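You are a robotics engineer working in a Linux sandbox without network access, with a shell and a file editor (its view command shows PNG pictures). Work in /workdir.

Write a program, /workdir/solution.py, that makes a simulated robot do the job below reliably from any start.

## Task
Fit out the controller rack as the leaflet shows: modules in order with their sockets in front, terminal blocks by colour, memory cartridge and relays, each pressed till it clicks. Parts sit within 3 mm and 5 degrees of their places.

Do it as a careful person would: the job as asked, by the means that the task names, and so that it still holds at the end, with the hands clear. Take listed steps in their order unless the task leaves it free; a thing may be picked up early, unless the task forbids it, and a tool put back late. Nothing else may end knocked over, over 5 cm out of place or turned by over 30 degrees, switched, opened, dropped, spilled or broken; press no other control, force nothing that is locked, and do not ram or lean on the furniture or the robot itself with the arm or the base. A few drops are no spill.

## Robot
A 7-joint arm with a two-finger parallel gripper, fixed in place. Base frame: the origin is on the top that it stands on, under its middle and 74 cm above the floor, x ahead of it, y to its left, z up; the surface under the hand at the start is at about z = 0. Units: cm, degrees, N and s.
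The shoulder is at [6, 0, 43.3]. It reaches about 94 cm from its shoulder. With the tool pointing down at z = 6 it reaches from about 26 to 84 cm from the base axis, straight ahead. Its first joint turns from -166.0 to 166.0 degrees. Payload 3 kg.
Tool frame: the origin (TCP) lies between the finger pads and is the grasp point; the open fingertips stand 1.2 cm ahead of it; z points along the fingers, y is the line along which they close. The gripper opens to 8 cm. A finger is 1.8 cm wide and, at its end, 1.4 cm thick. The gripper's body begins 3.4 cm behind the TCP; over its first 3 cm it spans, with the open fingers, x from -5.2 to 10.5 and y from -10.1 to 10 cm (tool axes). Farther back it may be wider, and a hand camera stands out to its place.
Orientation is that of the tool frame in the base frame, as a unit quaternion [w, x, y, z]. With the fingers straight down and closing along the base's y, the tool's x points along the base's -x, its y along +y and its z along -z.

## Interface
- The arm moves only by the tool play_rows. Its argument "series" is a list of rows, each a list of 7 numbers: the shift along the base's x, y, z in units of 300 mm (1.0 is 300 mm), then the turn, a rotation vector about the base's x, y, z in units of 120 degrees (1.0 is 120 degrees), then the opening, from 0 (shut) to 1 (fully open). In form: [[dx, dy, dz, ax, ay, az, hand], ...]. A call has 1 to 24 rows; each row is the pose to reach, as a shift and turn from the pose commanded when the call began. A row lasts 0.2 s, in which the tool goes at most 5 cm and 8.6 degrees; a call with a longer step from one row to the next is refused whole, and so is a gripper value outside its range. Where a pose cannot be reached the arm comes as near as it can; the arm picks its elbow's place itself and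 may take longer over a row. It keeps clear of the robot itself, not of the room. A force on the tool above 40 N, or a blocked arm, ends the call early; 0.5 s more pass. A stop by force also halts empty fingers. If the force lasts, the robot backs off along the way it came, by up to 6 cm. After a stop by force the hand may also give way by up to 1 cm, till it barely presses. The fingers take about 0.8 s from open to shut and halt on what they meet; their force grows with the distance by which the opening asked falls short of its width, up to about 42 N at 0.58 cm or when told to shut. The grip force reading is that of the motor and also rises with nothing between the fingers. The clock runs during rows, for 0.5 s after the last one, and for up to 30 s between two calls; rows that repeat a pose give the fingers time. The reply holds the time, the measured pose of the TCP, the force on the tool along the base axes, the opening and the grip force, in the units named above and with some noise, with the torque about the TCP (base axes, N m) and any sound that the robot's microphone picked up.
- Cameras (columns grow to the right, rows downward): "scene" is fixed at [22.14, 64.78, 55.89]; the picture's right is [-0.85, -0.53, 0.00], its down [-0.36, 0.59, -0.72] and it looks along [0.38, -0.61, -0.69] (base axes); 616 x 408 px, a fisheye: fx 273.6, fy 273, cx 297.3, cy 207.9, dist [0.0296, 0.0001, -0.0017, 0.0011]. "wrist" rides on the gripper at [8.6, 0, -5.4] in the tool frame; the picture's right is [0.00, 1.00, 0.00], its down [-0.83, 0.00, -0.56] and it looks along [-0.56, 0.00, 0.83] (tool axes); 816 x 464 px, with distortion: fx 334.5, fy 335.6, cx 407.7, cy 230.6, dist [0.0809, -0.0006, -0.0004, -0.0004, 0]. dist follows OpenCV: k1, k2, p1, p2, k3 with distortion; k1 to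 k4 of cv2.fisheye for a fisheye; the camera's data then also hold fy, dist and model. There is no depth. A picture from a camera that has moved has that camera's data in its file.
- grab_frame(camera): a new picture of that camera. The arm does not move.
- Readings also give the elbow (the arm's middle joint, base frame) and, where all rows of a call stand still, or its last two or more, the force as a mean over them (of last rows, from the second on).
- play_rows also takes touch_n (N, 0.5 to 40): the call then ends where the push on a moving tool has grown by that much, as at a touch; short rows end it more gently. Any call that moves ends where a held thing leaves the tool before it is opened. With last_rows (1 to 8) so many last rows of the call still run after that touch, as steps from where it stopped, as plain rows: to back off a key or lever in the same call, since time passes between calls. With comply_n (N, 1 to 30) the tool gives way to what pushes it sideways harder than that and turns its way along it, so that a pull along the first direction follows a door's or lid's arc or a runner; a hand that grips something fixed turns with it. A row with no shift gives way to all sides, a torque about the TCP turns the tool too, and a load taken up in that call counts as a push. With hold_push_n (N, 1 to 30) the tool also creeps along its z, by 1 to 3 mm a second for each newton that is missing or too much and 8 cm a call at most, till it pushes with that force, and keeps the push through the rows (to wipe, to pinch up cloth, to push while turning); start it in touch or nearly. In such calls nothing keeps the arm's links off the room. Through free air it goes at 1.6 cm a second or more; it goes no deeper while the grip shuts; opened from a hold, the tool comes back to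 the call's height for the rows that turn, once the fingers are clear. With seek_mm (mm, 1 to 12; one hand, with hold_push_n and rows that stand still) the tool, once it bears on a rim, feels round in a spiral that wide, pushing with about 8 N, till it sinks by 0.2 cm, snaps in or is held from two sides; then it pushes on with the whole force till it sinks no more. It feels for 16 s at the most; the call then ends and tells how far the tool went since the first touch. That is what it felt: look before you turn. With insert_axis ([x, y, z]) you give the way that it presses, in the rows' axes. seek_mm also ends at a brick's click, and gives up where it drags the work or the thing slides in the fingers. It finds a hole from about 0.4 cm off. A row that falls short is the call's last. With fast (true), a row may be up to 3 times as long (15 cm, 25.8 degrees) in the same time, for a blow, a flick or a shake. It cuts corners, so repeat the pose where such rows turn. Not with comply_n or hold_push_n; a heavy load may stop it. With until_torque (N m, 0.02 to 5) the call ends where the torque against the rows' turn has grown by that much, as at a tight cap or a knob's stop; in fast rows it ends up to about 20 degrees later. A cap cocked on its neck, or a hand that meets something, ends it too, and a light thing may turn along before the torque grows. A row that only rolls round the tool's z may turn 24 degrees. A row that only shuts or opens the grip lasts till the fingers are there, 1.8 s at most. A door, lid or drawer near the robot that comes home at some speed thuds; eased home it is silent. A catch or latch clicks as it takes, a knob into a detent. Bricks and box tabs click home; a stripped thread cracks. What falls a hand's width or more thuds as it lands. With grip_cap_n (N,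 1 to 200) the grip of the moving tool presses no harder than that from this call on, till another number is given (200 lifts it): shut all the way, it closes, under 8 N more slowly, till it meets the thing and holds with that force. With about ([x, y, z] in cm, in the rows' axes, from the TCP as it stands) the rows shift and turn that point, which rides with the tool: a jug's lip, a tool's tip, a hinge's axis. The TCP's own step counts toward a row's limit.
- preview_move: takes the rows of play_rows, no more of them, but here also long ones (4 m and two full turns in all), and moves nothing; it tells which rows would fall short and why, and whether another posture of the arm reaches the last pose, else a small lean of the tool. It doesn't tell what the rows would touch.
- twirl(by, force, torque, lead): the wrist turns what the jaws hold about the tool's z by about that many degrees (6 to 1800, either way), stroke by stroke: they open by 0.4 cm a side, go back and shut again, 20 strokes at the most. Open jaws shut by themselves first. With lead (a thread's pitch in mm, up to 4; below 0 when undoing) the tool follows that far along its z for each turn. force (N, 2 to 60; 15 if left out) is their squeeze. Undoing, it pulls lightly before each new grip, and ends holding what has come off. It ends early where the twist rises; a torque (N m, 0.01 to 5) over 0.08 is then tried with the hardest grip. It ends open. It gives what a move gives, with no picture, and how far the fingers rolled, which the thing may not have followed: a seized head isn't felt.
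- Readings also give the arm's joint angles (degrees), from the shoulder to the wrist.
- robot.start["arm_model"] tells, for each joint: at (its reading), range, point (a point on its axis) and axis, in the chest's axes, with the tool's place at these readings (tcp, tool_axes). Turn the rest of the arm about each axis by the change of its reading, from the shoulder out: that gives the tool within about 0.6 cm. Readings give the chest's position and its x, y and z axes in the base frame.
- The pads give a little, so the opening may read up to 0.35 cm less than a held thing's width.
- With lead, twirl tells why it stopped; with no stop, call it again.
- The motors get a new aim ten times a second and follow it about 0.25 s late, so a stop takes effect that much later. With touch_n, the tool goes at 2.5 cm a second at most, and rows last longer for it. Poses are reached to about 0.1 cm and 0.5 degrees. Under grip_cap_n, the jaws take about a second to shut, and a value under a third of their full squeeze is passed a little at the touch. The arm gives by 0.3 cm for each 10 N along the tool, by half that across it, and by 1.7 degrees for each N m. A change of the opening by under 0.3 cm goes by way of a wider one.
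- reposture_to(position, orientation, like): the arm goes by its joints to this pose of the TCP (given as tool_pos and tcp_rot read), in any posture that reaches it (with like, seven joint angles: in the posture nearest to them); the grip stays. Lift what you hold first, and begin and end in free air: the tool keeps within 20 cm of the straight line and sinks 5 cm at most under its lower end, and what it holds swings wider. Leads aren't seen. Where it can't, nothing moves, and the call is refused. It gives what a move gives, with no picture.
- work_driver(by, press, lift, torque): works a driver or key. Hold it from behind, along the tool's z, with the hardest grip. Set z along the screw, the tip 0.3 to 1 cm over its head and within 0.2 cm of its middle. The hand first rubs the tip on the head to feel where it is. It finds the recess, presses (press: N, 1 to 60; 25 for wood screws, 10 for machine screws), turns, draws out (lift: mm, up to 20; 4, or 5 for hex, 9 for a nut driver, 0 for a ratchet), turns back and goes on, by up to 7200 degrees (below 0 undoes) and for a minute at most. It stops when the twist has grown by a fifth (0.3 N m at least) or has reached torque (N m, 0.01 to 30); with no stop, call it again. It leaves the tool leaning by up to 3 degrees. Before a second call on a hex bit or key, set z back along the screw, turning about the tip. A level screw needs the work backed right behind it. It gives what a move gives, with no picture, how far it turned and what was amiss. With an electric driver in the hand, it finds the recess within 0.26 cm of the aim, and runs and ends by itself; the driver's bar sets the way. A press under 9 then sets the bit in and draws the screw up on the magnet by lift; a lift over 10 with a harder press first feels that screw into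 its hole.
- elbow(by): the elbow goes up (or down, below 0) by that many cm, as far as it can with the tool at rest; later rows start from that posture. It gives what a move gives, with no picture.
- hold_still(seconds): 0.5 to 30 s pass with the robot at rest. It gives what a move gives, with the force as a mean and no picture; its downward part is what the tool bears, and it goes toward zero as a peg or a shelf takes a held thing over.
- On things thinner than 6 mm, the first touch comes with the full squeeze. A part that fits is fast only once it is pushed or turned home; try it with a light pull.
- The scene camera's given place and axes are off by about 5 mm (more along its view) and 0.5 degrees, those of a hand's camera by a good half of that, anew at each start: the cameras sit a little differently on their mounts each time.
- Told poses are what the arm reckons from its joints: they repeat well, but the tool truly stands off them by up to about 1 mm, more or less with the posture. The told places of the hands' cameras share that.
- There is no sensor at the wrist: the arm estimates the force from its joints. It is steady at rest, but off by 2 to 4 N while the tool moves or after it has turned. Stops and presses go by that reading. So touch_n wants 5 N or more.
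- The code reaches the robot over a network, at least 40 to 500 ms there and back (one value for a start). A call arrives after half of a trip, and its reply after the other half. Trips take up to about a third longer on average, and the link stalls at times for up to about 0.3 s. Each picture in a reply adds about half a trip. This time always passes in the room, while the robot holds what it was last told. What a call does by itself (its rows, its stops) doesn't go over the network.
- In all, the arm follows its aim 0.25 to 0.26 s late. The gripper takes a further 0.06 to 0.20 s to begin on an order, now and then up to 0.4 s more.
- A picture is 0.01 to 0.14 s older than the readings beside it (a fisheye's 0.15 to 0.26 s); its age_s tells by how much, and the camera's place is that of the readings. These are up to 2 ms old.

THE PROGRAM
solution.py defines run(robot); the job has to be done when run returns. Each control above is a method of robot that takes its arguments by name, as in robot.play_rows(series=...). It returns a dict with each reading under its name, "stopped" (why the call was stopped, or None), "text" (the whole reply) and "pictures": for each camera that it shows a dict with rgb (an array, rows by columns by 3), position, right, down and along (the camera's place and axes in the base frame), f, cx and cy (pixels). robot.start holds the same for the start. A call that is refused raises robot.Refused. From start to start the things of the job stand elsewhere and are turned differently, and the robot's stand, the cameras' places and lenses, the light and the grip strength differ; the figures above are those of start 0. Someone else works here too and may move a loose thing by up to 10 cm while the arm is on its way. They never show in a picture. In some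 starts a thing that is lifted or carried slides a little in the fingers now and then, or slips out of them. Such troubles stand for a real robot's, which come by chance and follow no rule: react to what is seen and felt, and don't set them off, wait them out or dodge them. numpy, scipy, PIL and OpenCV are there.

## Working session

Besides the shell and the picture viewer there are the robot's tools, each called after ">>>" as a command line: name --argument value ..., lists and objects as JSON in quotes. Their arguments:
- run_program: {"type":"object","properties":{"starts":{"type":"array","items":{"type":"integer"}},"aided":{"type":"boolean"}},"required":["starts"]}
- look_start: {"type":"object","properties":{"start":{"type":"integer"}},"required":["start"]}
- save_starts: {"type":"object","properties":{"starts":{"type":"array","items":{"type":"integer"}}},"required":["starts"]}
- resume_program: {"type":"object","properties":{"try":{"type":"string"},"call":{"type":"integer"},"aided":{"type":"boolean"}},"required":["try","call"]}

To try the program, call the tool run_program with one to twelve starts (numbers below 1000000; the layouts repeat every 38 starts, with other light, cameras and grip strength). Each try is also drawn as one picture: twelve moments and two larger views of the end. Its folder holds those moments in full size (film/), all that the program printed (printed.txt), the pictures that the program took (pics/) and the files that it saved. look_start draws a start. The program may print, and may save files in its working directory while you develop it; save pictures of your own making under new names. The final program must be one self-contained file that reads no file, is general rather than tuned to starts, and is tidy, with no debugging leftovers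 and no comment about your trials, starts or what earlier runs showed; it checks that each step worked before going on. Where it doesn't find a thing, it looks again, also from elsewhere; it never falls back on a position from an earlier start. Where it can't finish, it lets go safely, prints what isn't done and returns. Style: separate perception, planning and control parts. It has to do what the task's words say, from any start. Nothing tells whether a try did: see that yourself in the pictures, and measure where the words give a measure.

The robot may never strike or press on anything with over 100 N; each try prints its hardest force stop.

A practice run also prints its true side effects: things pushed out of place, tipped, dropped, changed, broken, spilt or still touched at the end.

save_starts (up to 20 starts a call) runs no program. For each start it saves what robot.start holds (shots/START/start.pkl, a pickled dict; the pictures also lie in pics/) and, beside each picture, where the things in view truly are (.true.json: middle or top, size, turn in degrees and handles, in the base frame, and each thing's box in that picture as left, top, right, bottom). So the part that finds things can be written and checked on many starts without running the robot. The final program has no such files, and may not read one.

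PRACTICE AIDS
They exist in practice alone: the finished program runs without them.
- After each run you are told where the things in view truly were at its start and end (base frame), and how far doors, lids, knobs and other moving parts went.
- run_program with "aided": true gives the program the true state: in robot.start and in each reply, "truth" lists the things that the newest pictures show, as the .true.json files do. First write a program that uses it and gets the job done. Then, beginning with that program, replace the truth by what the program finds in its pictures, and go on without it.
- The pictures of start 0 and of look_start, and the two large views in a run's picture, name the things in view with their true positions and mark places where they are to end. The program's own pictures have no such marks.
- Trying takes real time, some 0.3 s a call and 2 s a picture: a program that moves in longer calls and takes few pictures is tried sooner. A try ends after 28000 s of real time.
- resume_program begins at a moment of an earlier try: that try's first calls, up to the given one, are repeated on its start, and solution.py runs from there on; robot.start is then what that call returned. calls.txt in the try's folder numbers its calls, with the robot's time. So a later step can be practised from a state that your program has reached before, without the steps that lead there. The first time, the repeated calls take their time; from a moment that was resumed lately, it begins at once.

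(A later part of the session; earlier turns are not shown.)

View /workdir/v/a.png

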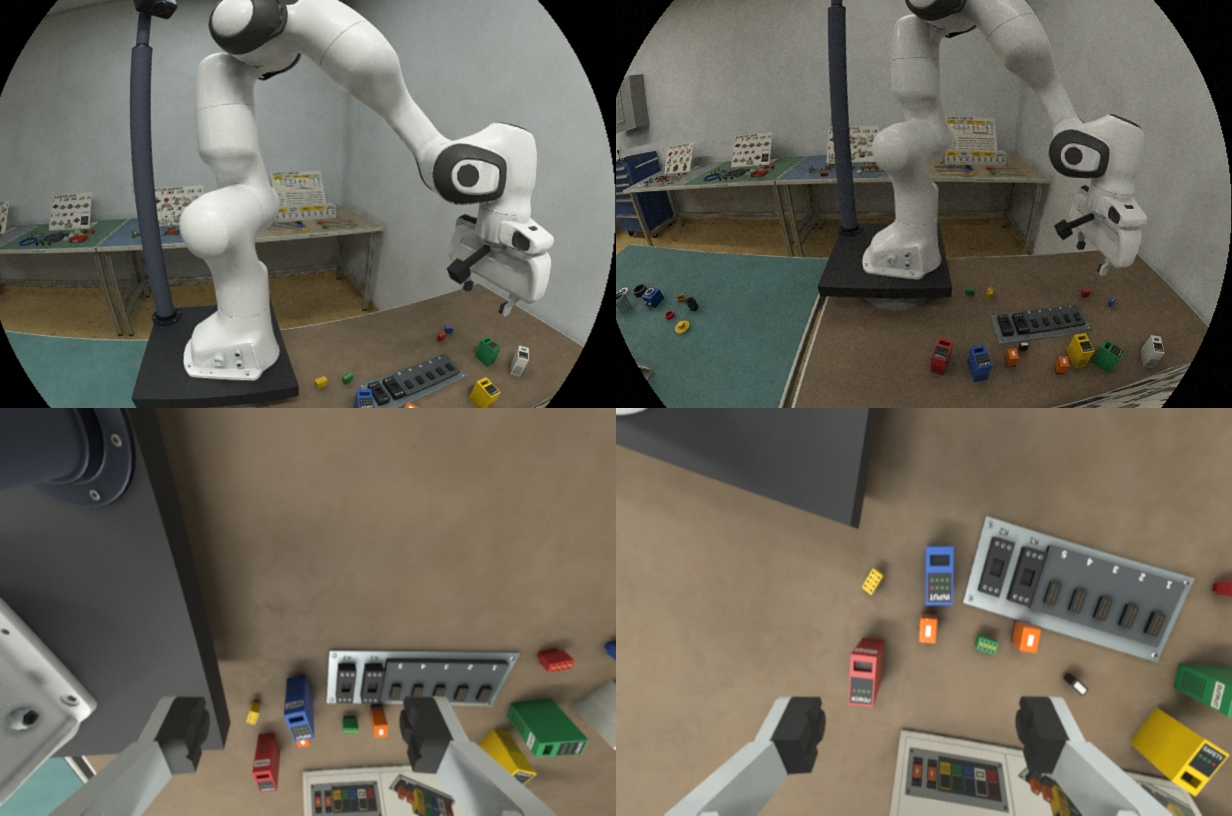

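```bash
cd /workdir; ls; ls dev src; wc -l src/*.py; cat dev/build.sh; cat dev/rec.py
```

```text
dev
pics
runs
shots
solution.py
src
start0
v
dev:
basic.py
build.sh
cart.pkl
col.py
fixed.pkl
fixed_t6.pkl
g2.py
geofit.py
hand.py
hand2.py
inhand.pkl
layouts.py
montage.py
racks.pkl
racks0.pkl
rec.py
replay.py
show.py
sol.py
sum.sh
t1.py
t10.py
t11.py
t2.py
t3.py
t4.py
t5.py
t6.py
t7.py
t8.py
t9.py
u.py

src:
a_models.py
b_perception.py
c_planning.py
d_control.py
e_job.py
  291 src/a_models.py
  570 src/b_perception.py
  394 src/c_planning.py
   93 src/d_control.py
  275 src/e_job.py
 1623 total
cd /workdir; python3 - <<'P'
import glob
s='\n\n'.join(open(f).read() for f in sorted(glob.glob('src/*.py')))
open('dev/sol.py','w').write(s+'\n\nLOG=[]\ndef note(*a): pass\n')
open('solution.py','w').write(s+open('dev/rec.py').read())
P


# ---- development only: records every call
_plain_run = run


def run(robot):
    import pickle, time, traceback, zlib
    log = []
    out = open("debug.txt", "w")
    def note(*a):
        __import__("builtins").print(*a, file=out, flush=True)
    def both(*a):
        note("#", *a); __import__("builtins").print(*a)
    globals()["note"], globals()["print"] = note, both
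    np.set_printoptions(precision=2, suppress=True, linewidth=200)
    def pack(r):
        r = dict(r)
        if r.get("pictures"):
            p = dict(r["pictures"]["wrist"]); p["rgb"] = cv2.imencode(".png", np.asarray(p["rgb"], np.uint8))[1]
            r["pictures"] = {"wrist": p}
        return r
    class Rec:
        start, Refused = robot.start, robot.Refused
        def __getattr__(self, name):
            def call(**kw):
                t = time.time()
                if len(log) > 650: raise RuntimeError('call cap')
                try:
                    r = getattr(robot, name)(**kw)
                except robot.Refused as e:
                    log.append((name, kw, str(e), time.time() - t)); note("   [%d refused %s: %s]" % (len(log), name, e)); raise
                log.append((name, kw, pack(r), time.time() - t))
                odd = [l for l in r["text"].splitlines() if not l.startswith(("time_s", "tool_pos", "tcp_rot", "contact_force", "mean force", "wrist_torque", "opening", "grasp_force", "joint", "elbow", "chest", "taken"))]
                if odd and name != "preview_move": note("   [%d %s: %s]" % (len(log), name, " | ".join(odd).replace("; the commanded pose now lies on the row's line, as far along as the tool got", "").replace("the force on the tool changed by as much as was asked", "touch").replace("; the commanded pose is now the measured one", "; reset").replace("the tool went since the first touch", "went").replace("it sank and bears again, or is held from two sides", "sank").replace("stopped in row", "row")))
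                return r
            return call
    globals()["LOG"] = log
    t0, c0 = time.time(), time.process_time()
    try:
        _plain_run(Rec())
    except Exception:
        note(traceback.format_exc()); print(traceback.format_exc()[-200:])
    finally:
        note("real %.0f cpu %.0f calls %d" % (time.time() - t0, time.process_time() - c0, len(log)))
        pickle.dump((pack(robot.start), log), open("log.pkl", "wb"))
```

```bash
cd /workdir; cat src/a_models.py
```

```text
"""Fits out the controller rack: modules, terminal blocks, memory cartridge and relays.

Sections: geometry, models, perception, planning, control, the job.
Lengths are in cm and angles in degrees. A pose is a 4x4 matrix, in the base frame unless named otherwise.
"""
import copy
import functools
import itertools
from typing import NamedTuple

import cv2
import numpy as np
from scipy.optimize import least_squares
from scipy.spatial.transform import Rotation

# ======================================================================================
# Geometry
# ======================================================================================

X, Y, Z = np.eye(3)
CORNER_SIGNS = np.array(list(itertools.product((-1.0, 1.0), repeat=3)))


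def turn(vector):
    """Rotation matrix of a rotation vector."""
    return Rotation.from_rotvec(vector, degrees=True).as_matrix()


def turn_vector(rotation):
    return Rotation.from_matrix(rotation).as_rotvec(degrees=True)


def make_pose(rotation=np.eye(3), position=(0, 0, 0)):
    """A pose, or a stack of poses where a stack of rotations or positions is given."""
    pose = np.zeros((*np.broadcast_shapes(np.shape(rotation)[:-2], np.shape(position)[:-1]), 4, 4))
    pose[..., :3, :3], pose[..., :3, 3], pose[..., 3, 3] = rotation, position, 1
    return pose


def shifted(pose, offset):
    """The pose moved along the base axes."""
    return make_pose(pose[..., :3, :3], pose[..., :3, 3] + offset)


def invert(pose):
    return make_pose(pose[:3, :3].T, -pose[:3, :3].T @ pose[:3, 3])


def apply(pose, points):
    return np.asarray(points, float) @ pose[:3, :3].T + pose[:3, 3]


def length(vectors):
    return np.linalg.norm(vectors, axis=-1)


def unit(vectors):
    return vectors / (length(vectors)[..., None] + 1e-12)


def angle_between(a, b):
    return np.degrees(np.arccos(np.clip((a * b).sum(-1), -1, 1)))


def pose_gap(a, b, point=(0, 0, 0)):
    """Distance (at a point given in their own frame) and angle between two poses."""
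    return length(apply(a, point) - apply(b, point)), length(turn_vector(a[:3, :3] @ b[:3, :3].T))


def levelled(pose):
    """The pose set upright on the table."""
    return make_pose(turn(Z * np.degrees(np.arctan2(pose[1, 0], pose[0, 0]))), pose[:3, 3] * (1, 1, 0))


def ramp(value, zero, one):
    return np.clip((value - zero) / (one - zero), 0, 1)


HALF_TURN = make_pose(turn(Z * 180))
BOTH_ENDS = np.array([np.eye(4), HALF_TURN])


# ======================================================================================
# Models
# ======================================================================================

RED, ORANGE, YELLOW, GREEN, BLUE, LIGHT, DARK, BLACK, SHADE, TABLE, ANY = range(11)
PRINT_THICKNESS = 0.06


def box(x, y, z, tone=ANY, rounding=0.0):
    """A box of one tone; each extent is a (from, to) pair or a half width about zero."""
    spans = np.array([(-e, e) if np.isscalar(e) else sorted(e) for e in (x, y, z)], float)
    return spans.mean(1), (spans[:, 1] - spans[:, 0]) / 2, tone, rounding


class Shape:
    """Boxes in a common frame. The first is the body; very thin ones stand for prints and openings."""

    def __init__(self, boxes):
        self.boxes = list(boxes)
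        self.centres, self.halves, self.tones, self.roundings = map(np.array, zip(*self.boxes))
        self.solid = 2 * self.halves.min(1) > PRINT_THICKNESS
        low, high = (self.centres - self.halves).min(0), (self.centres + self.halves).max(0)
        self.middle, self.size, self.radius = (low + high) / 2, high - low, length(high - low) / 2
        self.corners = (self.centres[:, None] + CORNER_SIGNS * self.halves[:, None])[self.solid].reshape(-1, 3)
        self._edges = None

    def trace(self, origin, rays):
        """Distance along each ray to the first box that it hits (inf for none), and that box's tone."""
        inverse = (1 / np.where(abs(rays) < 1e-9, 1e-9, rays)).astype(np.float32)
        enter, leave = np.float32(0), np.float32(np.inf)
        for axis in range(3):
            middle = (self.centres[:, axis, None] - origin[axis]).astype(np.float32) * inverse[:, axis]
            half = self.halves[:, axis, None].astype(np.float32) * abs(inverse[:, axis])
            enter, leave = np.maximum(enter, middle - half), np.minimum(leave, middle + half)
        depths = np.where(enter < leave, enter, np.inf)
        depth = depths.min(0)
        return depth, np.where(np.isfinite(depth), self.tones[depths.argmin(0)], ANY)

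    def edges(self):
        """Short pieces of all edges: middles, half spans, the two faces' normals and the rounding."""
        if self._edges is None:
            pieces = []
            step = np.clip(self.radius / 7, 0.3, 0.8)
            for (centre, half, tone, rounding), solid in zip(self.boxes, self.solid):
                if not solid and tone == ANY:
                    continue
                thin = half.argmin()
                facing = np.eye(3)[thin] * np.sign(centre[thin] - self.centres[0, thin])
                for along, one, other in itertools.product(range(3), (-1, 1), (-1, 1)):
                    first, second = np.eye(3)[along - 1] * one, np.eye(3)[along - 2] * other
                    middle = centre + (first + second) * half
                    if not solid:
                        if along == thin or (first + second) @ facing < 0:
                            continue
                        first = second = facing
                    reach = half[along] - min(0.12, half[along] / 2)
                    count = max(1, round(2 * reach / step))
                    span = np.eye(3)[along] * reach / count
                    pieces += [(middle + span * (2 * k + 1 - count), span, first, second, rounding)
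                               for k in range(count)]
            self._edges = [np.array(column) for column in zip(*pieces)]
        return self._edges

    def resting(self, rotation, place, level):
        """The pose with this rotation that has its middle over `place` and its lowest corner at `level`."""
        middle = rotation @ self.middle
        lowest = (self.corners @ rotation[2]).min()
        return make_pose(rotation, (place[0] - middle[0], place[1] - middle[1], level - lowest))


class Thing:
    """A shape somewhere in the room; the pose is None while its place is unknown."""

    def __init__(self, shape, pose=None):
        self.shape, self.pose = shape, pose

    @property
    def middle(self):
        return apply(self.pose, self.shape.middle)

    def trace(self, origin, rays):
        depth, tone = np.full(len(rays), np.inf), np.full(len(rays), ANY)
        offset = self.middle - origin
        near = offset @ offset - np.maximum(rays @ offset, 0) ** 2 < self.shape.radius ** 2
        if near.any():
            depth[near], tone[near] = self.shape.trace(apply(invert(self.pose), origin), rays[near] @ self.pose[:3, :3])
        return depth, tone


class Part(Thing):
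    """A thing to be fitted. Its frame lies under its middle, and `seat` is where that goes in the rack."""

    def __init__(self, name, shape, seat, reversible, push):
        super().__init__(shape)
        self.name, self.seat, self.reversible = name, np.array(seat), reversible
        self.push = push  # N, enough to make it click
        self.seated = False
        self.sighting = np.inf  # effective distance from which its pose was measured
        self.seen_in = None
        self.last_place = None

    def lose(self):
        if self.pose is not None:
            self.last_place, self.pose = self.middle * (1, 1, 0), None

    def seats(self, rack_pose):
        return rack_pose @ make_pose(position=self.seat) @ BOTH_ENDS[:2 if self.reversible else 1]


def module_shape(tone, socket_width, socket_length):
    return Shape([box(1.6, 2.9, (0, 6.2), tone, 0.05),
                  box(1.39, (-0.39, 2.6), (6.19, 6.21), DARK),
                  box(socket_width / 2, (SOCKET_Y - socket_length / 2, SOCKET_Y + socket_length / 2),
                      (6.19, 6.205), SHADE),
                  box(1.3, (-2.91, -2.89), (4.6, 5.4), LIGHT),
                  box(1.1, (-2.91, -2.89), (0.9, 3.7)),
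                  box(0.8, (-0.5, 2.3), (-0.005, 0.01), SHADE)])


def block_shape(tone):
    return Shape([box(1.35, 0.75, (0.6, 2.5), tone, 0.12),
                  box(1.09, 0.49, (0, 0.65), tone, 0.04),
                  box(1.1, 0.62, (2.49, 2.505))]
                 + [box((x - 0.16, x + 0.16), 0.16, (2.49, 2.53), ORANGE) for x in (-0.9, -0.3, 0.3, 0.9)])


# The rack's x runs from slot 1 to the relays, and its y from the front to the back.
SLOT_X = -10.4 + 3.4 * np.arange(5)
RELAY_X = (7.0, 11.2)
SOCKET_Y = -1.6
BACKPLANE_TOP, MODULE_TOP = 1.4, 7.6
RIM_HEIGHT = 0.52  # a part that stops higher above its seat has not entered the socket
RESTING_LEVELS = (0, 0.37, BACKPLANE_TOP, 2.0, MODULE_TOP)

RACK = Shape([box(13.97, 5.17, (0, 0.37), LIGHT, 0.08),
              box((-12.4, 5.2), (-4.2, 3.4), (0.35, BACKPLANE_TOP), DARK, 0.19)]
             + [box((x - 0.7, x + 0.7), (-0.4, 2.2), (BACKPLANE_TOP, 2.05), DARK, 0.06) for x in SLOT_X]
             + [box((x - 1.385, x + 1.385), 3.18, (0.35, 1.95), DARK) for x in RELAY_X]
             + [box((x - 0.74, x + 0.74), 0.95, (1.94, 1.955), SHADE) for x in RELAY_X])
CARTRIDGE = Shape([box(1.1, 0.6, (0.72, 2.7), BLACK, 0.19),
                   box(0.76, 0.44, (0, 0.75), ANY, 0.04),
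                   box(0.82, 0.365, (2.69, 2.72), LIGHT)])
RELAY = Shape([box(1.1, 1.4, (0.95, 4.1), ORANGE, 0.15),
               box(1.1, 1.4, (0.6, 0.97), BLACK, 0.02),
               box(0.72, 0.88, (0, 0.62)),
               box(0.3, 0.6, (4.09, 4.12), LIGHT)])

# The leaflet's frame lies in its leaning sheet, at the middle of the lower edge.
LEAFLET_LEAN = turn(X * 62)
LEAFLET = Shape([box(21, (0, 29.7), (-0.2, 0), LIGHT)])
LEAFLET_FOOT = Shape([box(21, (0, 2), (0, 0.1), LIGHT), box(24, (-3, 0), (0, 0.1), TABLE),
                      box((-24, -21), (0, 1), (0, 0.1), TABLE), box((21, 24), (0, 1), (0, 0.1), TABLE),
                      box(24, (2, 3), (0, 0.1))])
LEAFLET_WITH_STAND = Shape([box(21.4, (-0.3, 30.3), (-1, 0.5)), box(16, (0, 25), (-11, 0)), box(16, (0, 17), (-17, 0))])

TABLE_TOP = Shape([box(150, 150, (-10, 0))])

# The robot's own stand: mounting plate, column, foot and first link.
ROBOT_STAND = Shape([box((-20, 15), (-12.7, 21.8), (6.5, 10.1)), box(9.5, 9.5, (0, 6.5)),
                     box((-10, 13.5), 8, (10, 25)), box((0.5, 11.5), 5.5, (25, 50))])


def make_steps():
    """The leaflet's steps in order; the parts of one step may go in any order."""
    layout = (("power supply", RED, "red"), ("processor", LIGHT, None), ("input", BLUE, "blue"),
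              ("output", GREEN, "green"), ("safety", YELLOW, "yellow"))
    modules, blocks, cartridges = [], [], []
    for x, (name, tone, colour) in zip(SLOT_X, layout):
        shape = module_shape(tone, 2.27, 1.08) if colour else module_shape(tone, 1.62, 0.96)
        modules.append(Part(f"{name} module", shape, (x, 0, BACKPLANE_TOP), False, 16))
        if colour:
            blocks.append(Part(f"{colour} terminal block", block_shape(tone), (x, SOCKET_Y, MODULE_TOP - 0.6),
                               True, 10))
        else:
            cartridges.append(Part("memory cartridge", CARTRIDGE, (x, SOCKET_Y, MODULE_TOP - 0.7), True, 10))
    relays = [Part(f"relay K{k + 1}", RELAY, (x, 0, BACKPLANE_TOP), True, 17) for k, x in enumerate(RELAY_X)]
    return [[module] for module in modules] + [blocks, cartridges, relays]


# The hand in the tool frame, with a little room to spare: its body, its cable, a bracket, the camera and the wrist.
HAND = Shape([box(1.9, 10.3, (-10.2, -3.3)), box(2.3, 7.5, (-10.2, -3.25)), box(3.2, 4.5, (-11, -7)),
              box(0.7, (4, 10.6), (-12, -7)), box((-5.3, -2), 1.7, (-10, -4.5)),
              box((7.4, 9.8), 1.7, (-8.5, -4.6)), box((2, 10.7), 1.7, (-10, -5.6)), box(4.7, (-9, 4.7), (-16, -10))])
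FINGER = Shape([box(0.9, (0, 1.5), (-0.65, 1.2)), box(1.0, (0.6, 2.1), (-2.0, -0.65)),
                box(1.05, (0.9, 2.65), (-3.4, -2.0))])
FULL_OPENING = 8.0
PAD_AHEAD = 0.3  # from the TCP to the middle of the pads
GRIP_GIVE = 0.45  # by which the opening may read less than a held part's width


def finger_poses(tool, opening):
    outward = make_pose(position=np.multiply.outer(opening, Y / 2))
    return [tool @ side @ outward for side in BOTH_ENDS]


UPRIGHT = np.eye(3)
ON_A_SIDE = [turn(X * 90), turn(Y * 90), turn(X * -90), turn(Y * -90)]
UPSIDE_DOWN = turn(X * 180)


def quarter_turns_from_upright(pose):
    return int(round(angle_between(pose[:3, 2], Z) / 90))


def nearest_rest(rotation):
    """The nearest rotation that has one of its axes upright."""
    axis = rotation[:, abs(rotation[2]).argmax()]
    up = axis * np.sign(axis[2])
    return turn(unit(np.cross(up, Z)) * angle_between(up, Z)) @ rotation
```

```bash
cd /workdir; cat src/c_planning.py
```

```text
# ======================================================================================
# Planning
# ======================================================================================

TOOL_DOWN = np.diag([-1.0, 1.0, -1.0])
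TRAVEL_CLEARANCE = 2.0
PICK_HOVER = 5.6
PLACE_HOVERS = (2.2, 3.8, 5.5, 7.4, 9.4, 12)
SET_DOWN_COST = 7.0

# Choices of a grasp, each with its cost: the depth of the pads' middle under the part's top, and the room between
# each open finger and the part.
GRASP_DEPTHS = ((1.3, 0.0), (0.7, 0.2), (0.4, 0.8), (0.1, 1.8), (-0.2, 3.5))
FINGER_GAPS = ((0.5, 0.0), (0.22, 1.5))
GRASP_TILTS = (0, 8, 16, 24, 31, 40, 48, 55)


def joint_travel(a, b):
    """Roughly how far the hand moves between two postures."""
    return length((a - b) * (1, 0.9, 0.7, 0.7, 0.4, 0.4, 0.25))


class Grasp(NamedTuple):
    """A way to hold a part, or a stack of such ways."""
    hold: np.ndarray  # the tool's pose in the part's frame
    width: float
    opening: float
    cost: float = 0.0

    def select(self, index):
        return Grasp(*(np.asarray(field)[index] for field in self))


class Stop(NamedTuple):
    """Where the hand takes or leaves a part, and where it hovers before that."""
    contact: np.ndarray
    hover: np.ndarray
    posture: np.ndarray


class Transfer(NamedTuple):
    """A way to bring a part to its seat or, where no grasp allows that, to a better place on the table."""
    cost: float
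    grasp: Grasp
    pick: Stop
    place: Stop
    target: np.ndarray
    seats: bool


def grasps_of(shape, pose):
    """All the grasps from above on two opposite faces of a resting part."""
    vertical = abs(pose[2, :3]).argmax()
    up = np.eye(3)[vertical] * np.sign(pose[2, vertical])
    centre, half = shape.centres[0], shape.halves[0]
    tilts = np.unique(np.outer((-1, 1), GRASP_TILTS))
    grasps = []
    for closing, across in itertools.permutations({0, 1, 2} - {vertical}):
        line, side = np.eye(3)[closing], np.eye(3)[across]
        middle = np.where(line, shape.middle, centre)
        rotations = turn(tilts[:, None] * line) @ np.column_stack([np.cross(up, line), line, -up])
        for (depth, depth_cost), (gap, gap_cost), offset, end in itertools.product(
                GRASP_DEPTHS, FINGER_GAPS, (0, -1, 1), BOTH_ENDS):
            if depth < half[vertical]:
                pads = middle + up * (half[vertical] - depth) + side * offset * 0.55 * half[across]
                cost = depth_cost + gap_cost + 2 * abs(offset) + 0.5 * (closing != 1)
                grasps += [(hold, shape.size[closing], shape.size[closing] + 2 * gap, cost)
                           for hold in make_pose(rotations, pads - PAD_AHEAD * rotations[:, :, 2]) @ end]
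    return Grasp(*map(np.array, zip(*grasps)))


def skewed(shape, pose, grasps):
    """Variants of the plainer grasps that are turned about the vertical, so that shutting turns the part."""
    plain = grasps.select(grasps.cost < 1.4)
    angles = np.array([-26, -18, -10, 10, 18, 26])
    about = make_pose(position=shape.middle)
    skews = about @ make_pose(turn(angles[:, None] * pose[2, :3])) @ invert(about)
    holds = (skews @ plain.hold[:, None]).reshape(-1, 4, 4)
    openings = np.minimum(plain.opening[:, None] / np.cos(np.radians(angles)) + abs(angles) / 24, FULL_OPENING).ravel()
    grasps = Grasp(holds, np.repeat(plain.width, len(angles)), openings, (plain.cost[:, None] + abs(angles) / 8).ravel())
    return grasps.select(np.min([gap_to_part(shape, FINGER, finger, 0.5)
                                 for finger in finger_poses(holds, openings)], axis=0) > 0.15)


def gap_to_part(shape, limb, poses, enough):
    """The gap between a part and a piece of the hand, for poses of that piece in the part's frame."""
    return Obstacles([Thing(shape, make_pose(position=100 * Z))]).clearance(limb, shifted(poses, 100 * Z), enough)


def squared(shape, hold):
    """The hold once the shut pads have centred the part and turned it flat against them."""
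    line = hold[:3, 1]
    face = np.eye(3)[abs(line).argmax()] * np.sign(line[abs(line).argmax()])
    rotation = turn(unit(np.cross(line, face)) * angle_between(line, face)) @ hold[:3, :3]
    return make_pose(rotation, np.where(face, shape.middle, hold[:3, 3]))


def tilt_cost(poses, holds):
    """What the tool's lean costs, for each hold (rows) and each pose of the part (columns)."""
    tilt = angle_between(holds[:, None, :3, 2], -poses[None, :, 2, :3])
    return np.where(tilt < 62, (tilt / 35) ** 2, np.inf)


class Kinematics:
    """The arm's chain of joints, from the model that the robot gives at the start. Works on stacks of postures."""

    def __init__(self, start):
        model = start["arm_model"]
        chest = make_pose(np.transpose(start["chest axes"]), start["chest position"])
        self.home = np.array(model["at"], float)
        self.low, self.high = np.array(model["range"], float).T
        self.points, self.axes = apply(chest, model["point"]), unit(np.array(model["axis"]) @ chest[:3, :3].T)
        self.tool = chest @ make_pose(turn(turn_vector(np.transpose(model["tool_axes"]))), model["tcp"])

    def forward(self, joints):
        """The tool's poses, and a point on each joint's axis with its direction."""
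        rotation, origin = np.tile(np.eye(3), (len(joints), 1, 1)), np.zeros((len(joints), 3))
        points, axes = [], []
        for point, axis, angles in zip(self.points, self.axes, (joints - self.home).T):
            points.append(rotation @ point + origin)
            axes.append(rotation @ axis)
            rotation = rotation @ turn(angles[:, None] * axis)
            origin = points[-1] - rotation @ point
        return make_pose(rotation, origin) @ self.tool, np.stack(points, 1), np.stack(axes, 1)

    def plain_postures(self, tools):
        """Rough postures with the elbow up."""
        wrists = tools[:, :3, 3] - 20.7 * tools[:, :3, 2] - self.points[0]
        azimuth = np.degrees(np.arctan2(wrists[:, 1], wrists[:, 0]))
        yaw = np.degrees(np.arctan2(-tools[:, 0, 1] - tools[:, 1, 0], tools[:, 1, 1] - tools[:, 0, 0]))
        joints = np.tile((0.0, 30, 0, 125, 0, 25, 0), (len(tools), 1))
        joints[:, 0], joints[:, 6] = azimuth, (azimuth - yaw + 225) % 360 - 225
        return joints

    def inverse(self, tools, seeds=None):
        """Postures near the seeds that reach the poses, and how strained they are (inf where out of reach)."""
        seeds = self.plain_postures(tools) if seeds is None else np.broadcast_to(seeds, (len(tools), 7))
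        joints = np.clip(seeds, self.low, self.high)
        stiffness = np.array([0.3, 0.05, 3, 0.05, 0.15, 0.05, 0.05])
        for pull in np.geomspace(0.3, 1e-5, 18):
            reached, points, axes = self.forward(joints)
            error = np.hstack([tools[:, :3, 3] - reached[:, :3, 3],
                               0.4 * turn_vector(tools[:, :3, :3] @ reached[:, :3, :3].swapaxes(1, 2))])
            slopes = np.dstack([np.radians(np.cross(axes, reached[:, None, :3, 3] - points)), 0.4 * axes])
            excess = joints - np.clip(joints, self.low + 10, self.high - 10)
            barrier = 30.0 * (excess != 0)
            normal = slopes @ slopes.swapaxes(1, 2) + np.eye(7) * (pull * (stiffness + barrier) + pull / 5)[:, None]
            wanted = slopes @ error[..., None] - pull * (stiffness * (joints - seeds) + barrier * excess)[..., None]
            step = np.linalg.solve(normal, wanted)[..., 0]
            joints = np.clip(joints + step / np.maximum(abs(step).max(1, keepdims=True) / 25, 1), self.low, self.high)
        room = np.minimum(joints - self.low, self.high - joints).min(1)
        strain = (3 * ramp(room, 18, 2) ** 2 + 4 * ramp(joints[:, 3], 65, 40) ** 2
                  + (joints[:, 2] / 50) ** 2 + (joints[:, 4] / 90) ** 2)
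        return joints, np.where((length(error) < 0.1) & (room > 2) & (joints[:, 3] > 40), strain, np.inf)


class Obstacles:
    """The solid boxes of some things and the table, to measure clearances against."""

    def __init__(self, things):
        things = [*things, Thing(TABLE_TOP, np.eye(4))]
        self.centres = np.vstack([apply(thing.pose, thing.shape.centres[thing.shape.solid]) for thing in things])
        self.halves = np.vstack([thing.shape.halves[thing.shape.solid] for thing in things])
        self.axes = np.array([thing.pose[:3, :3].T for thing in things for _ in range(thing.shape.solid.sum())])

    def distances(self, points):
        """From each point to each box."""
        local = (points @ self.axes.reshape(-1, 3).T).reshape(*points.shape[:-1], -1, 3)
        return length(np.maximum(abs(local - (self.axes @ self.centres[..., None])[..., 0]) - self.halves, 0))

    def clearance(self, shape, poses, enough):
        """The gap to the nearest box (below zero where they overlap) at each pose, by separating axes."""
        axes, halves = poses[:, :3, :3].swapaxes(1, 2), shape.halves[shape.solid]
        centres = shape.centres[shape.solid] @ axes + poses[:, None, :3, 3]
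        pose, own, other = np.nonzero(self.distances(centres) - length(halves)[:, None] < enough)
        first, second = axes[pose], self.axes[other]
        crossed = unit(np.cross(first[:, :, None], second[:, None]).reshape(-1, 9, 3) + 1e-6)
        normals = np.concatenate([first, second, crossed], axis=1)
        gaps = (abs(normals @ (self.centres[other] - centres[pose, own])[..., None])
                - abs(normals @ first.swapaxes(1, 2)) @ halves[own][..., None]
                - abs(normals @ second.swapaxes(1, 2)) @ self.halves[other][..., None])
        least = np.full(len(poses), float(enough))
        np.minimum.at(least, pose, gaps.max(axis=(1, 2)))
        return least

    def hand_clearance(self, tools, openings, enough):
        fingers = [self.clearance(FINGER, pose, enough) for pose in finger_poses(tools, openings)]
        return np.min([self.clearance(HAND, tools, enough), *fingers], axis=0)

    def arm_clearance(self, tools, joint_points):
        """The same for the wrist and the forearm, taken as balls."""
        elbows, wrists = joint_points[:, 3], joint_points[:, 5]
        balls = np.stack([tools[:, :3, 3] - 22 * tools[:, :3, 2], wrists, 0.7 * wrists + 0.3 * elbows], 1)
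        return (self.distances(balls).min(2) - (7, 8.5, 9)).min(1)


class Planner:
    """Chooses grasps, viewpoints and routes that keep clear of what the scene holds."""

    def __init__(self, kinematics, scene):
        self.kinematics, self.scene = kinematics, scene

    def clearance(self, obstacles, joints, opening, load):
        """Tool poses and clearances at the postures; `load` is None or a thing posed in the tool frame."""
        tools, points, _ = self.kinematics.forward(joints)
        gaps = [obstacles.hand_clearance(tools, opening, TRAVEL_CLEARANCE), obstacles.arm_clearance(tools, points)]
        if load:
            gaps.append(obstacles.clearance(load.shape, tools @ load.pose, TRAVEL_CLEARANCE))
        return tools, np.min(gaps, axis=0)

    def route(self, start, goal, opening, load=None):
        """The postures through which the arm passes freely from one posture to another, or None."""
        obstacles = Obstacles(self.scene.obstacles(self.scene.held))
        ends, end_gaps = self.clearance(obstacles, np.array([start, goal]), opening, load)
        end_gaps = np.minimum(0.6 * end_gaps, end_gaps - 0.2)

        def free(a, b):
            tools, gaps = self.clearance(obstacles, np.linspace(a, b, 2 + int(joint_travel(a, b))), opening, load)
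            away = length(tools[:, None, :3, 3] - ends[:, :3, 3])
            needed = np.minimum((end_gaps + 0.15 * np.maximum(away - 4, 0) ** 1.5).min(1), TRAVEL_CLEARANCE)
            return (gaps >= needed).all()

        offsets = np.array([(up, *aside) for up in (0, 4, 8, 13, 20, 28) for aside in ((0, 0), (8, 0), (18, 0), (0, 5))])
        stages = []
        for tool, posture in zip(ends, (start, goal)):
            inward = unit((self.scene.open_ground() - tool[:3, 3]) * (1, 1, 0))
            outward = unit((tool[:3, 3] - self.kinematics.points[0]) * (1, 1, 0))
            postures, strain = self.kinematics.inverse(shifted(tool, offsets @ (Z, inward, outward)), posture)
            stages.append([posture] + [via for via in postures[1:][np.isfinite(strain[1:])]])
        leaves = functools.cache(lambda side, k: k == 0 or free(stages[side][0], stages[side][k]))

        def effort(pair):
            first, second = stages[0][pair[0]], stages[1][pair[1]]
            return (joint_travel(start, first) + joint_travel(first, second) + joint_travel(second, goal)
                    + 10 * np.count_nonzero(pair))

        for i, j in sorted(itertools.product(*(range(len(stage)) for stage in stages)), key=effort):
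            if leaves(0, i) and leaves(1, j) and free(stages[0][i], stages[1][j]):
                return [stage[k] for stage, k in zip(stages, (i, j)) if k]
        return None

    def viewpoints(self, target, distance, side, slant, joints):
        """(tool pose, posture) pairs, best first, from which the camera sees the target.

        The camera should stand `slant` degrees off the vertical, toward the direction `side`.
        """
        yaw, lean, scale = np.array(list(itertools.product(range(0, 360, 15), (-12, 0, 12, 25, 40), (1, 0.85, 1.25)))).T
        mount = self.scene.camera.mount
        sight = mount[:3, :3] @ unit(np.array([0, -0.1, 1]))
        pitch = angle_between(sight, Z) - slant - lean
        rotations = turn(yaw[:, None] * Z) @ TOOL_DOWN @ turn(pitch[:, None] * Y)
        eyes = target - distance * scale[:, None] * (rotations @ sight)
        tools = make_pose(rotations, eyes - rotations @ mount[:3, 3])
        postures, strain = self.kinematics.inverse(tools)
        _, gaps = self.clearance(Obstacles(self.scene.obstacles()), postures, FULL_OPENING, None)
        cost = (strain + angle_between(np.cross(Z, rotations[:, :, 1]), unit(side * (1, 1, 0))) / 40 + abs(lean) / 15
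                + 4 * abs(scale - 1) + joint_travel(joints, postures) / 300 + 6 * self.scene.hidden(target, eyes))
        cost[gaps < TRAVEL_CLEARANCE] = np.inf
        return [(tools[k], postures[k]) for k in np.argsort(cost)[:6] if np.isfinite(cost[k])]

    def rate_stops(self, part, poses, grasps, lifts, joints):
        """The cost of taking or leaving the part at each pose with each grasp, coming along `lifts`, and the stops."""
        obstacles = Obstacles(self.scene.obstacles(part))
        tools = poses @ grasps.hold
        hovers = shifted(tools, lifts)
        body = gap_to_part(part.shape, HAND, grasps.hold, 1.5)
        fingers, load = np.full(len(tools), 0.5), np.full(len(tools), 0.2)
        for share in (0, 1, 0.15, 0.35, 0.65):
            live = np.minimum(body, fingers) > 0.08
            if live.any():
                raised = shifted(tools[live], share * lifts[live])
                body[live] = np.minimum(body[live], obstacles.clearance(HAND, raised, 1.5))
                for finger in finger_poses(raised, grasps.opening[live]):
                    fingers[live] = np.minimum(fingers[live], obstacles.clearance(FINGER, finger, 0.5))
                if share > 0.2:
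                    carried = shifted(poses, share * lifts)[live]
                    load[live] = np.minimum(load[live], obstacles.clearance(part.shape, carried, 0.2))
        live = np.minimum(body, fingers) > 0.08
        cost = np.where(live, 3 * ramp(body, 1.5, 0) ** 2 + 4 * ramp(fingers, 0.5, 0) ** 2 + 5 * (load < 0.05), np.inf)
        postures = np.zeros((len(tools), 7))
        if live.any():
            seeds = None
            for stage in (tools[live], hovers[live]):
                seeds, strain = self.kinematics.inverse(stage, seeds)
                gaps = obstacles.arm_clearance(*self.kinematics.forward(seeds)[:2])
                cost[live] += np.where(gaps > 0, strain / 2 + ramp(gaps, 2, 0), np.inf)
            postures[live] = seeds
            cost += joint_travel(joints, postures) / 150
        return cost, [Stop(*fields) for fields in zip(tools, hovers, postures)]

    def rate_picks(self, part, grasps, joints, failed):
        """The same for taking the part where it stands, coming along the fingers or else from straight above."""
        lifts = -PICK_HOVER * (part.pose @ grasps.hold)[:, :3, 2]
        cost, stops = self.rate_stops(part, part.pose, grasps, lifts, joints)
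        barred = np.flatnonzero(np.isinf(cost))
        if len(barred):
            lifts = np.tile(PICK_HOVER * Z, (len(barred), 1))
            for k, extra, stop in zip(barred, *self.rate_stops(part, part.pose, grasps.select(barred), lifts, joints)):
                cost[k], stops[k] = extra + 1, stop
        eyes = (np.array([stop.hover for stop in stops]) @ self.scene.camera.mount)[:, :3, 3]
        corners = apply(part.pose, part.shape.centres[0] + 0.6 * CORNER_SIGNS * part.shape.halves[0])
        cost += 8 * np.mean([self.scene.hidden(corner, eyes, part) for corner in corners], axis=0) ** 2
        return cost + failure_cost(stops, failed), stops

    def rate_places(self, part, poses, grasps, joints, failed=()):
        obstacles = Obstacles(self.scene.obstacles(part))
        heights = np.full(len(poses), float(PLACE_HOVERS[-1]))
        for height in PLACE_HOVERS[-2::-1]:
            heights[obstacles.clearance(part.shape, shifted(poses, height * Z), 1.2) > 1.15] = height
        cost, stops = self.rate_stops(part, poses, grasps, heights[:, None] * Z, joints)
        return cost + failure_cost(stops, failed), stops

    def resting_places(self, part, joints):
        """Poses on the bare table from which the part can be taken better, with their costs."""
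        spots, openness = self.scene.bare_spots()
        room = Obstacles(self.scene.obstacles(part)).distances(spots + 2 * Z)[:, :-1].min(1)
        reach = length((spots - self.kinematics.points[0])[:, :2])
        merit = (3 * ramp(room, 11, 4) + 2 * ramp(abs(reach - 54), 6, 22) + 2 * ramp(openness, 0.85, 0.5)
                 + length(spots - part.middle) / 60)
        chosen = []
        for k in np.argsort(merit):
            if len(chosen) < 4 and room[k] > part.shape.radius + 1.5 and all(length(spots[k] - spots[chosen]) > 8):
                chosen.append(k)
        leans = [(np.eye(3), 0)] + [(turn(axis * lean), 2) for axis in (X, Y) for lean in (-6, 6)]
        if quarter_turns_from_upright(part.pose) > 0:
            leans += [(side, 2 * SET_DOWN_COST) for side in ON_A_SIDE]
        places = [(part.shape.resting(heading @ self.scene.rack.pose[:3, :3] @ lean, spots[k], 0), merit[k] + cost)
                  for k in chosen for heading in headings(45) for lean, cost in leans]
        if not places:
            return np.zeros((0, 4, 4)), np.zeros(0)
        poses, costs = map(np.array, zip(*places))
        plain = grasps_of(part.shape, np.eye(4))
        best = (plain.cost + tilt_cost(np.eye(4)[None], plain.hold)[:, 0]).argsort()[:2]
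        upright = np.array([levelled(pose) for pose in poses])
        onward = np.min([self.rate_places(part, upright, plain.select([k] * len(poses)), joints)[0] for k in best], axis=0)
        return poses, SET_DOWN_COST + costs + np.minimum(onward, SET_DOWN_COST)

    def cheapest(self, part, grasps, targets, target_costs, seats, joints, failed, limit=np.inf):
        """The best transfer among these grasps and targets that costs less than the limit, or None."""
        bounds = grasps.cost[:, None] + target_costs + tilt_cost(targets, grasps.hold)
        picks = {0: None} if part is self.scene.held else {}
        if not picks:
            bounds += tilt_cost(part.pose[None], grasps.hold)
        best = None
        for _ in range(60):
            order = bounds.argsort(axis=None)[:120]
            rows, columns = np.unravel_index(order[bounds.flat[order] < limit], bounds.shape)
            if not len(rows):
                break
            if any(row not in picks for row in rows):
                new = [row for row in bounds.min(1).argsort() if row not in picks][:120]
                cost, stops = self.rate_picks(part, grasps.select(new), joints, failed)
                bounds[new] += cost[:, None]
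                picks.update(zip(new, stops))
                continue
            cost, stops = self.rate_places(part, targets[columns], grasps.select(rows), joints, failed)
            cost += bounds[rows, columns]
            bounds[rows, columns] = np.inf
            k = cost.argmin()
            if cost[k] < (best.cost if best else limit):
                best = Transfer(cost[k], grasps.select(rows[k]), picks[rows[k]], stops[k], targets[columns[k]], seats)
                limit = 0.85 * cost[k] - 0.5
        return best

    def transfer(self, part, grasps, may_seat, joints, failed):
        """The best transfer of the part with one of the grasps, or None."""
        best = self.cheapest(part, grasps, part.seats(self.scene.rack.pose), 0, True, joints, failed) if may_seat else None
        if best is None or best.cost > SET_DOWN_COST + 2:
            limit = best.cost if best else np.inf
            best = self.cheapest(part, grasps, *self.resting_places(part, joints), False, joints, failed, limit) or best
        return best

    def fetch(self, part, may_seat, joints, failed):
        """The best transfer of a loose part, or None."""
        grasps = grasps_of(part.shape, part.pose)
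        return (self.transfer(part, grasps, may_seat, joints, failed)
                or self.transfer(part, skewed(part.shape, part.pose, grasps), False, joints, failed))

    def will_be_hemmed_in(self, part, joints):
        """Whether the other parts, once seated, would leave no good way to take this one."""
        later = Planner(self.kinematics, self.scene.with_all_seated_but(part))
        grasps = grasps_of(part.shape, part.pose)
        plan = later.transfer(part, grasps, True, joints, [])
        if plan and plan.cost < 2 * SET_DOWN_COST:
            return False
        now = self.transfer(part, grasps, False, joints, [])
        return now is not None and (plan is None or now.cost < plan.cost - 3)


def failure_cost(stops, failed):
    """Discourages tool poses like those that have failed."""
    tools = np.array([stop.contact for stop in stops])
    return sum(4 * ramp(length(tools[:, :3, 3] - pose[:3, 3]), 3, 1)
               * ramp(length(turn_vector(tools[:, :3, :3] @ pose[:3, :3].T)), 25, 0) for pose in failed)
```

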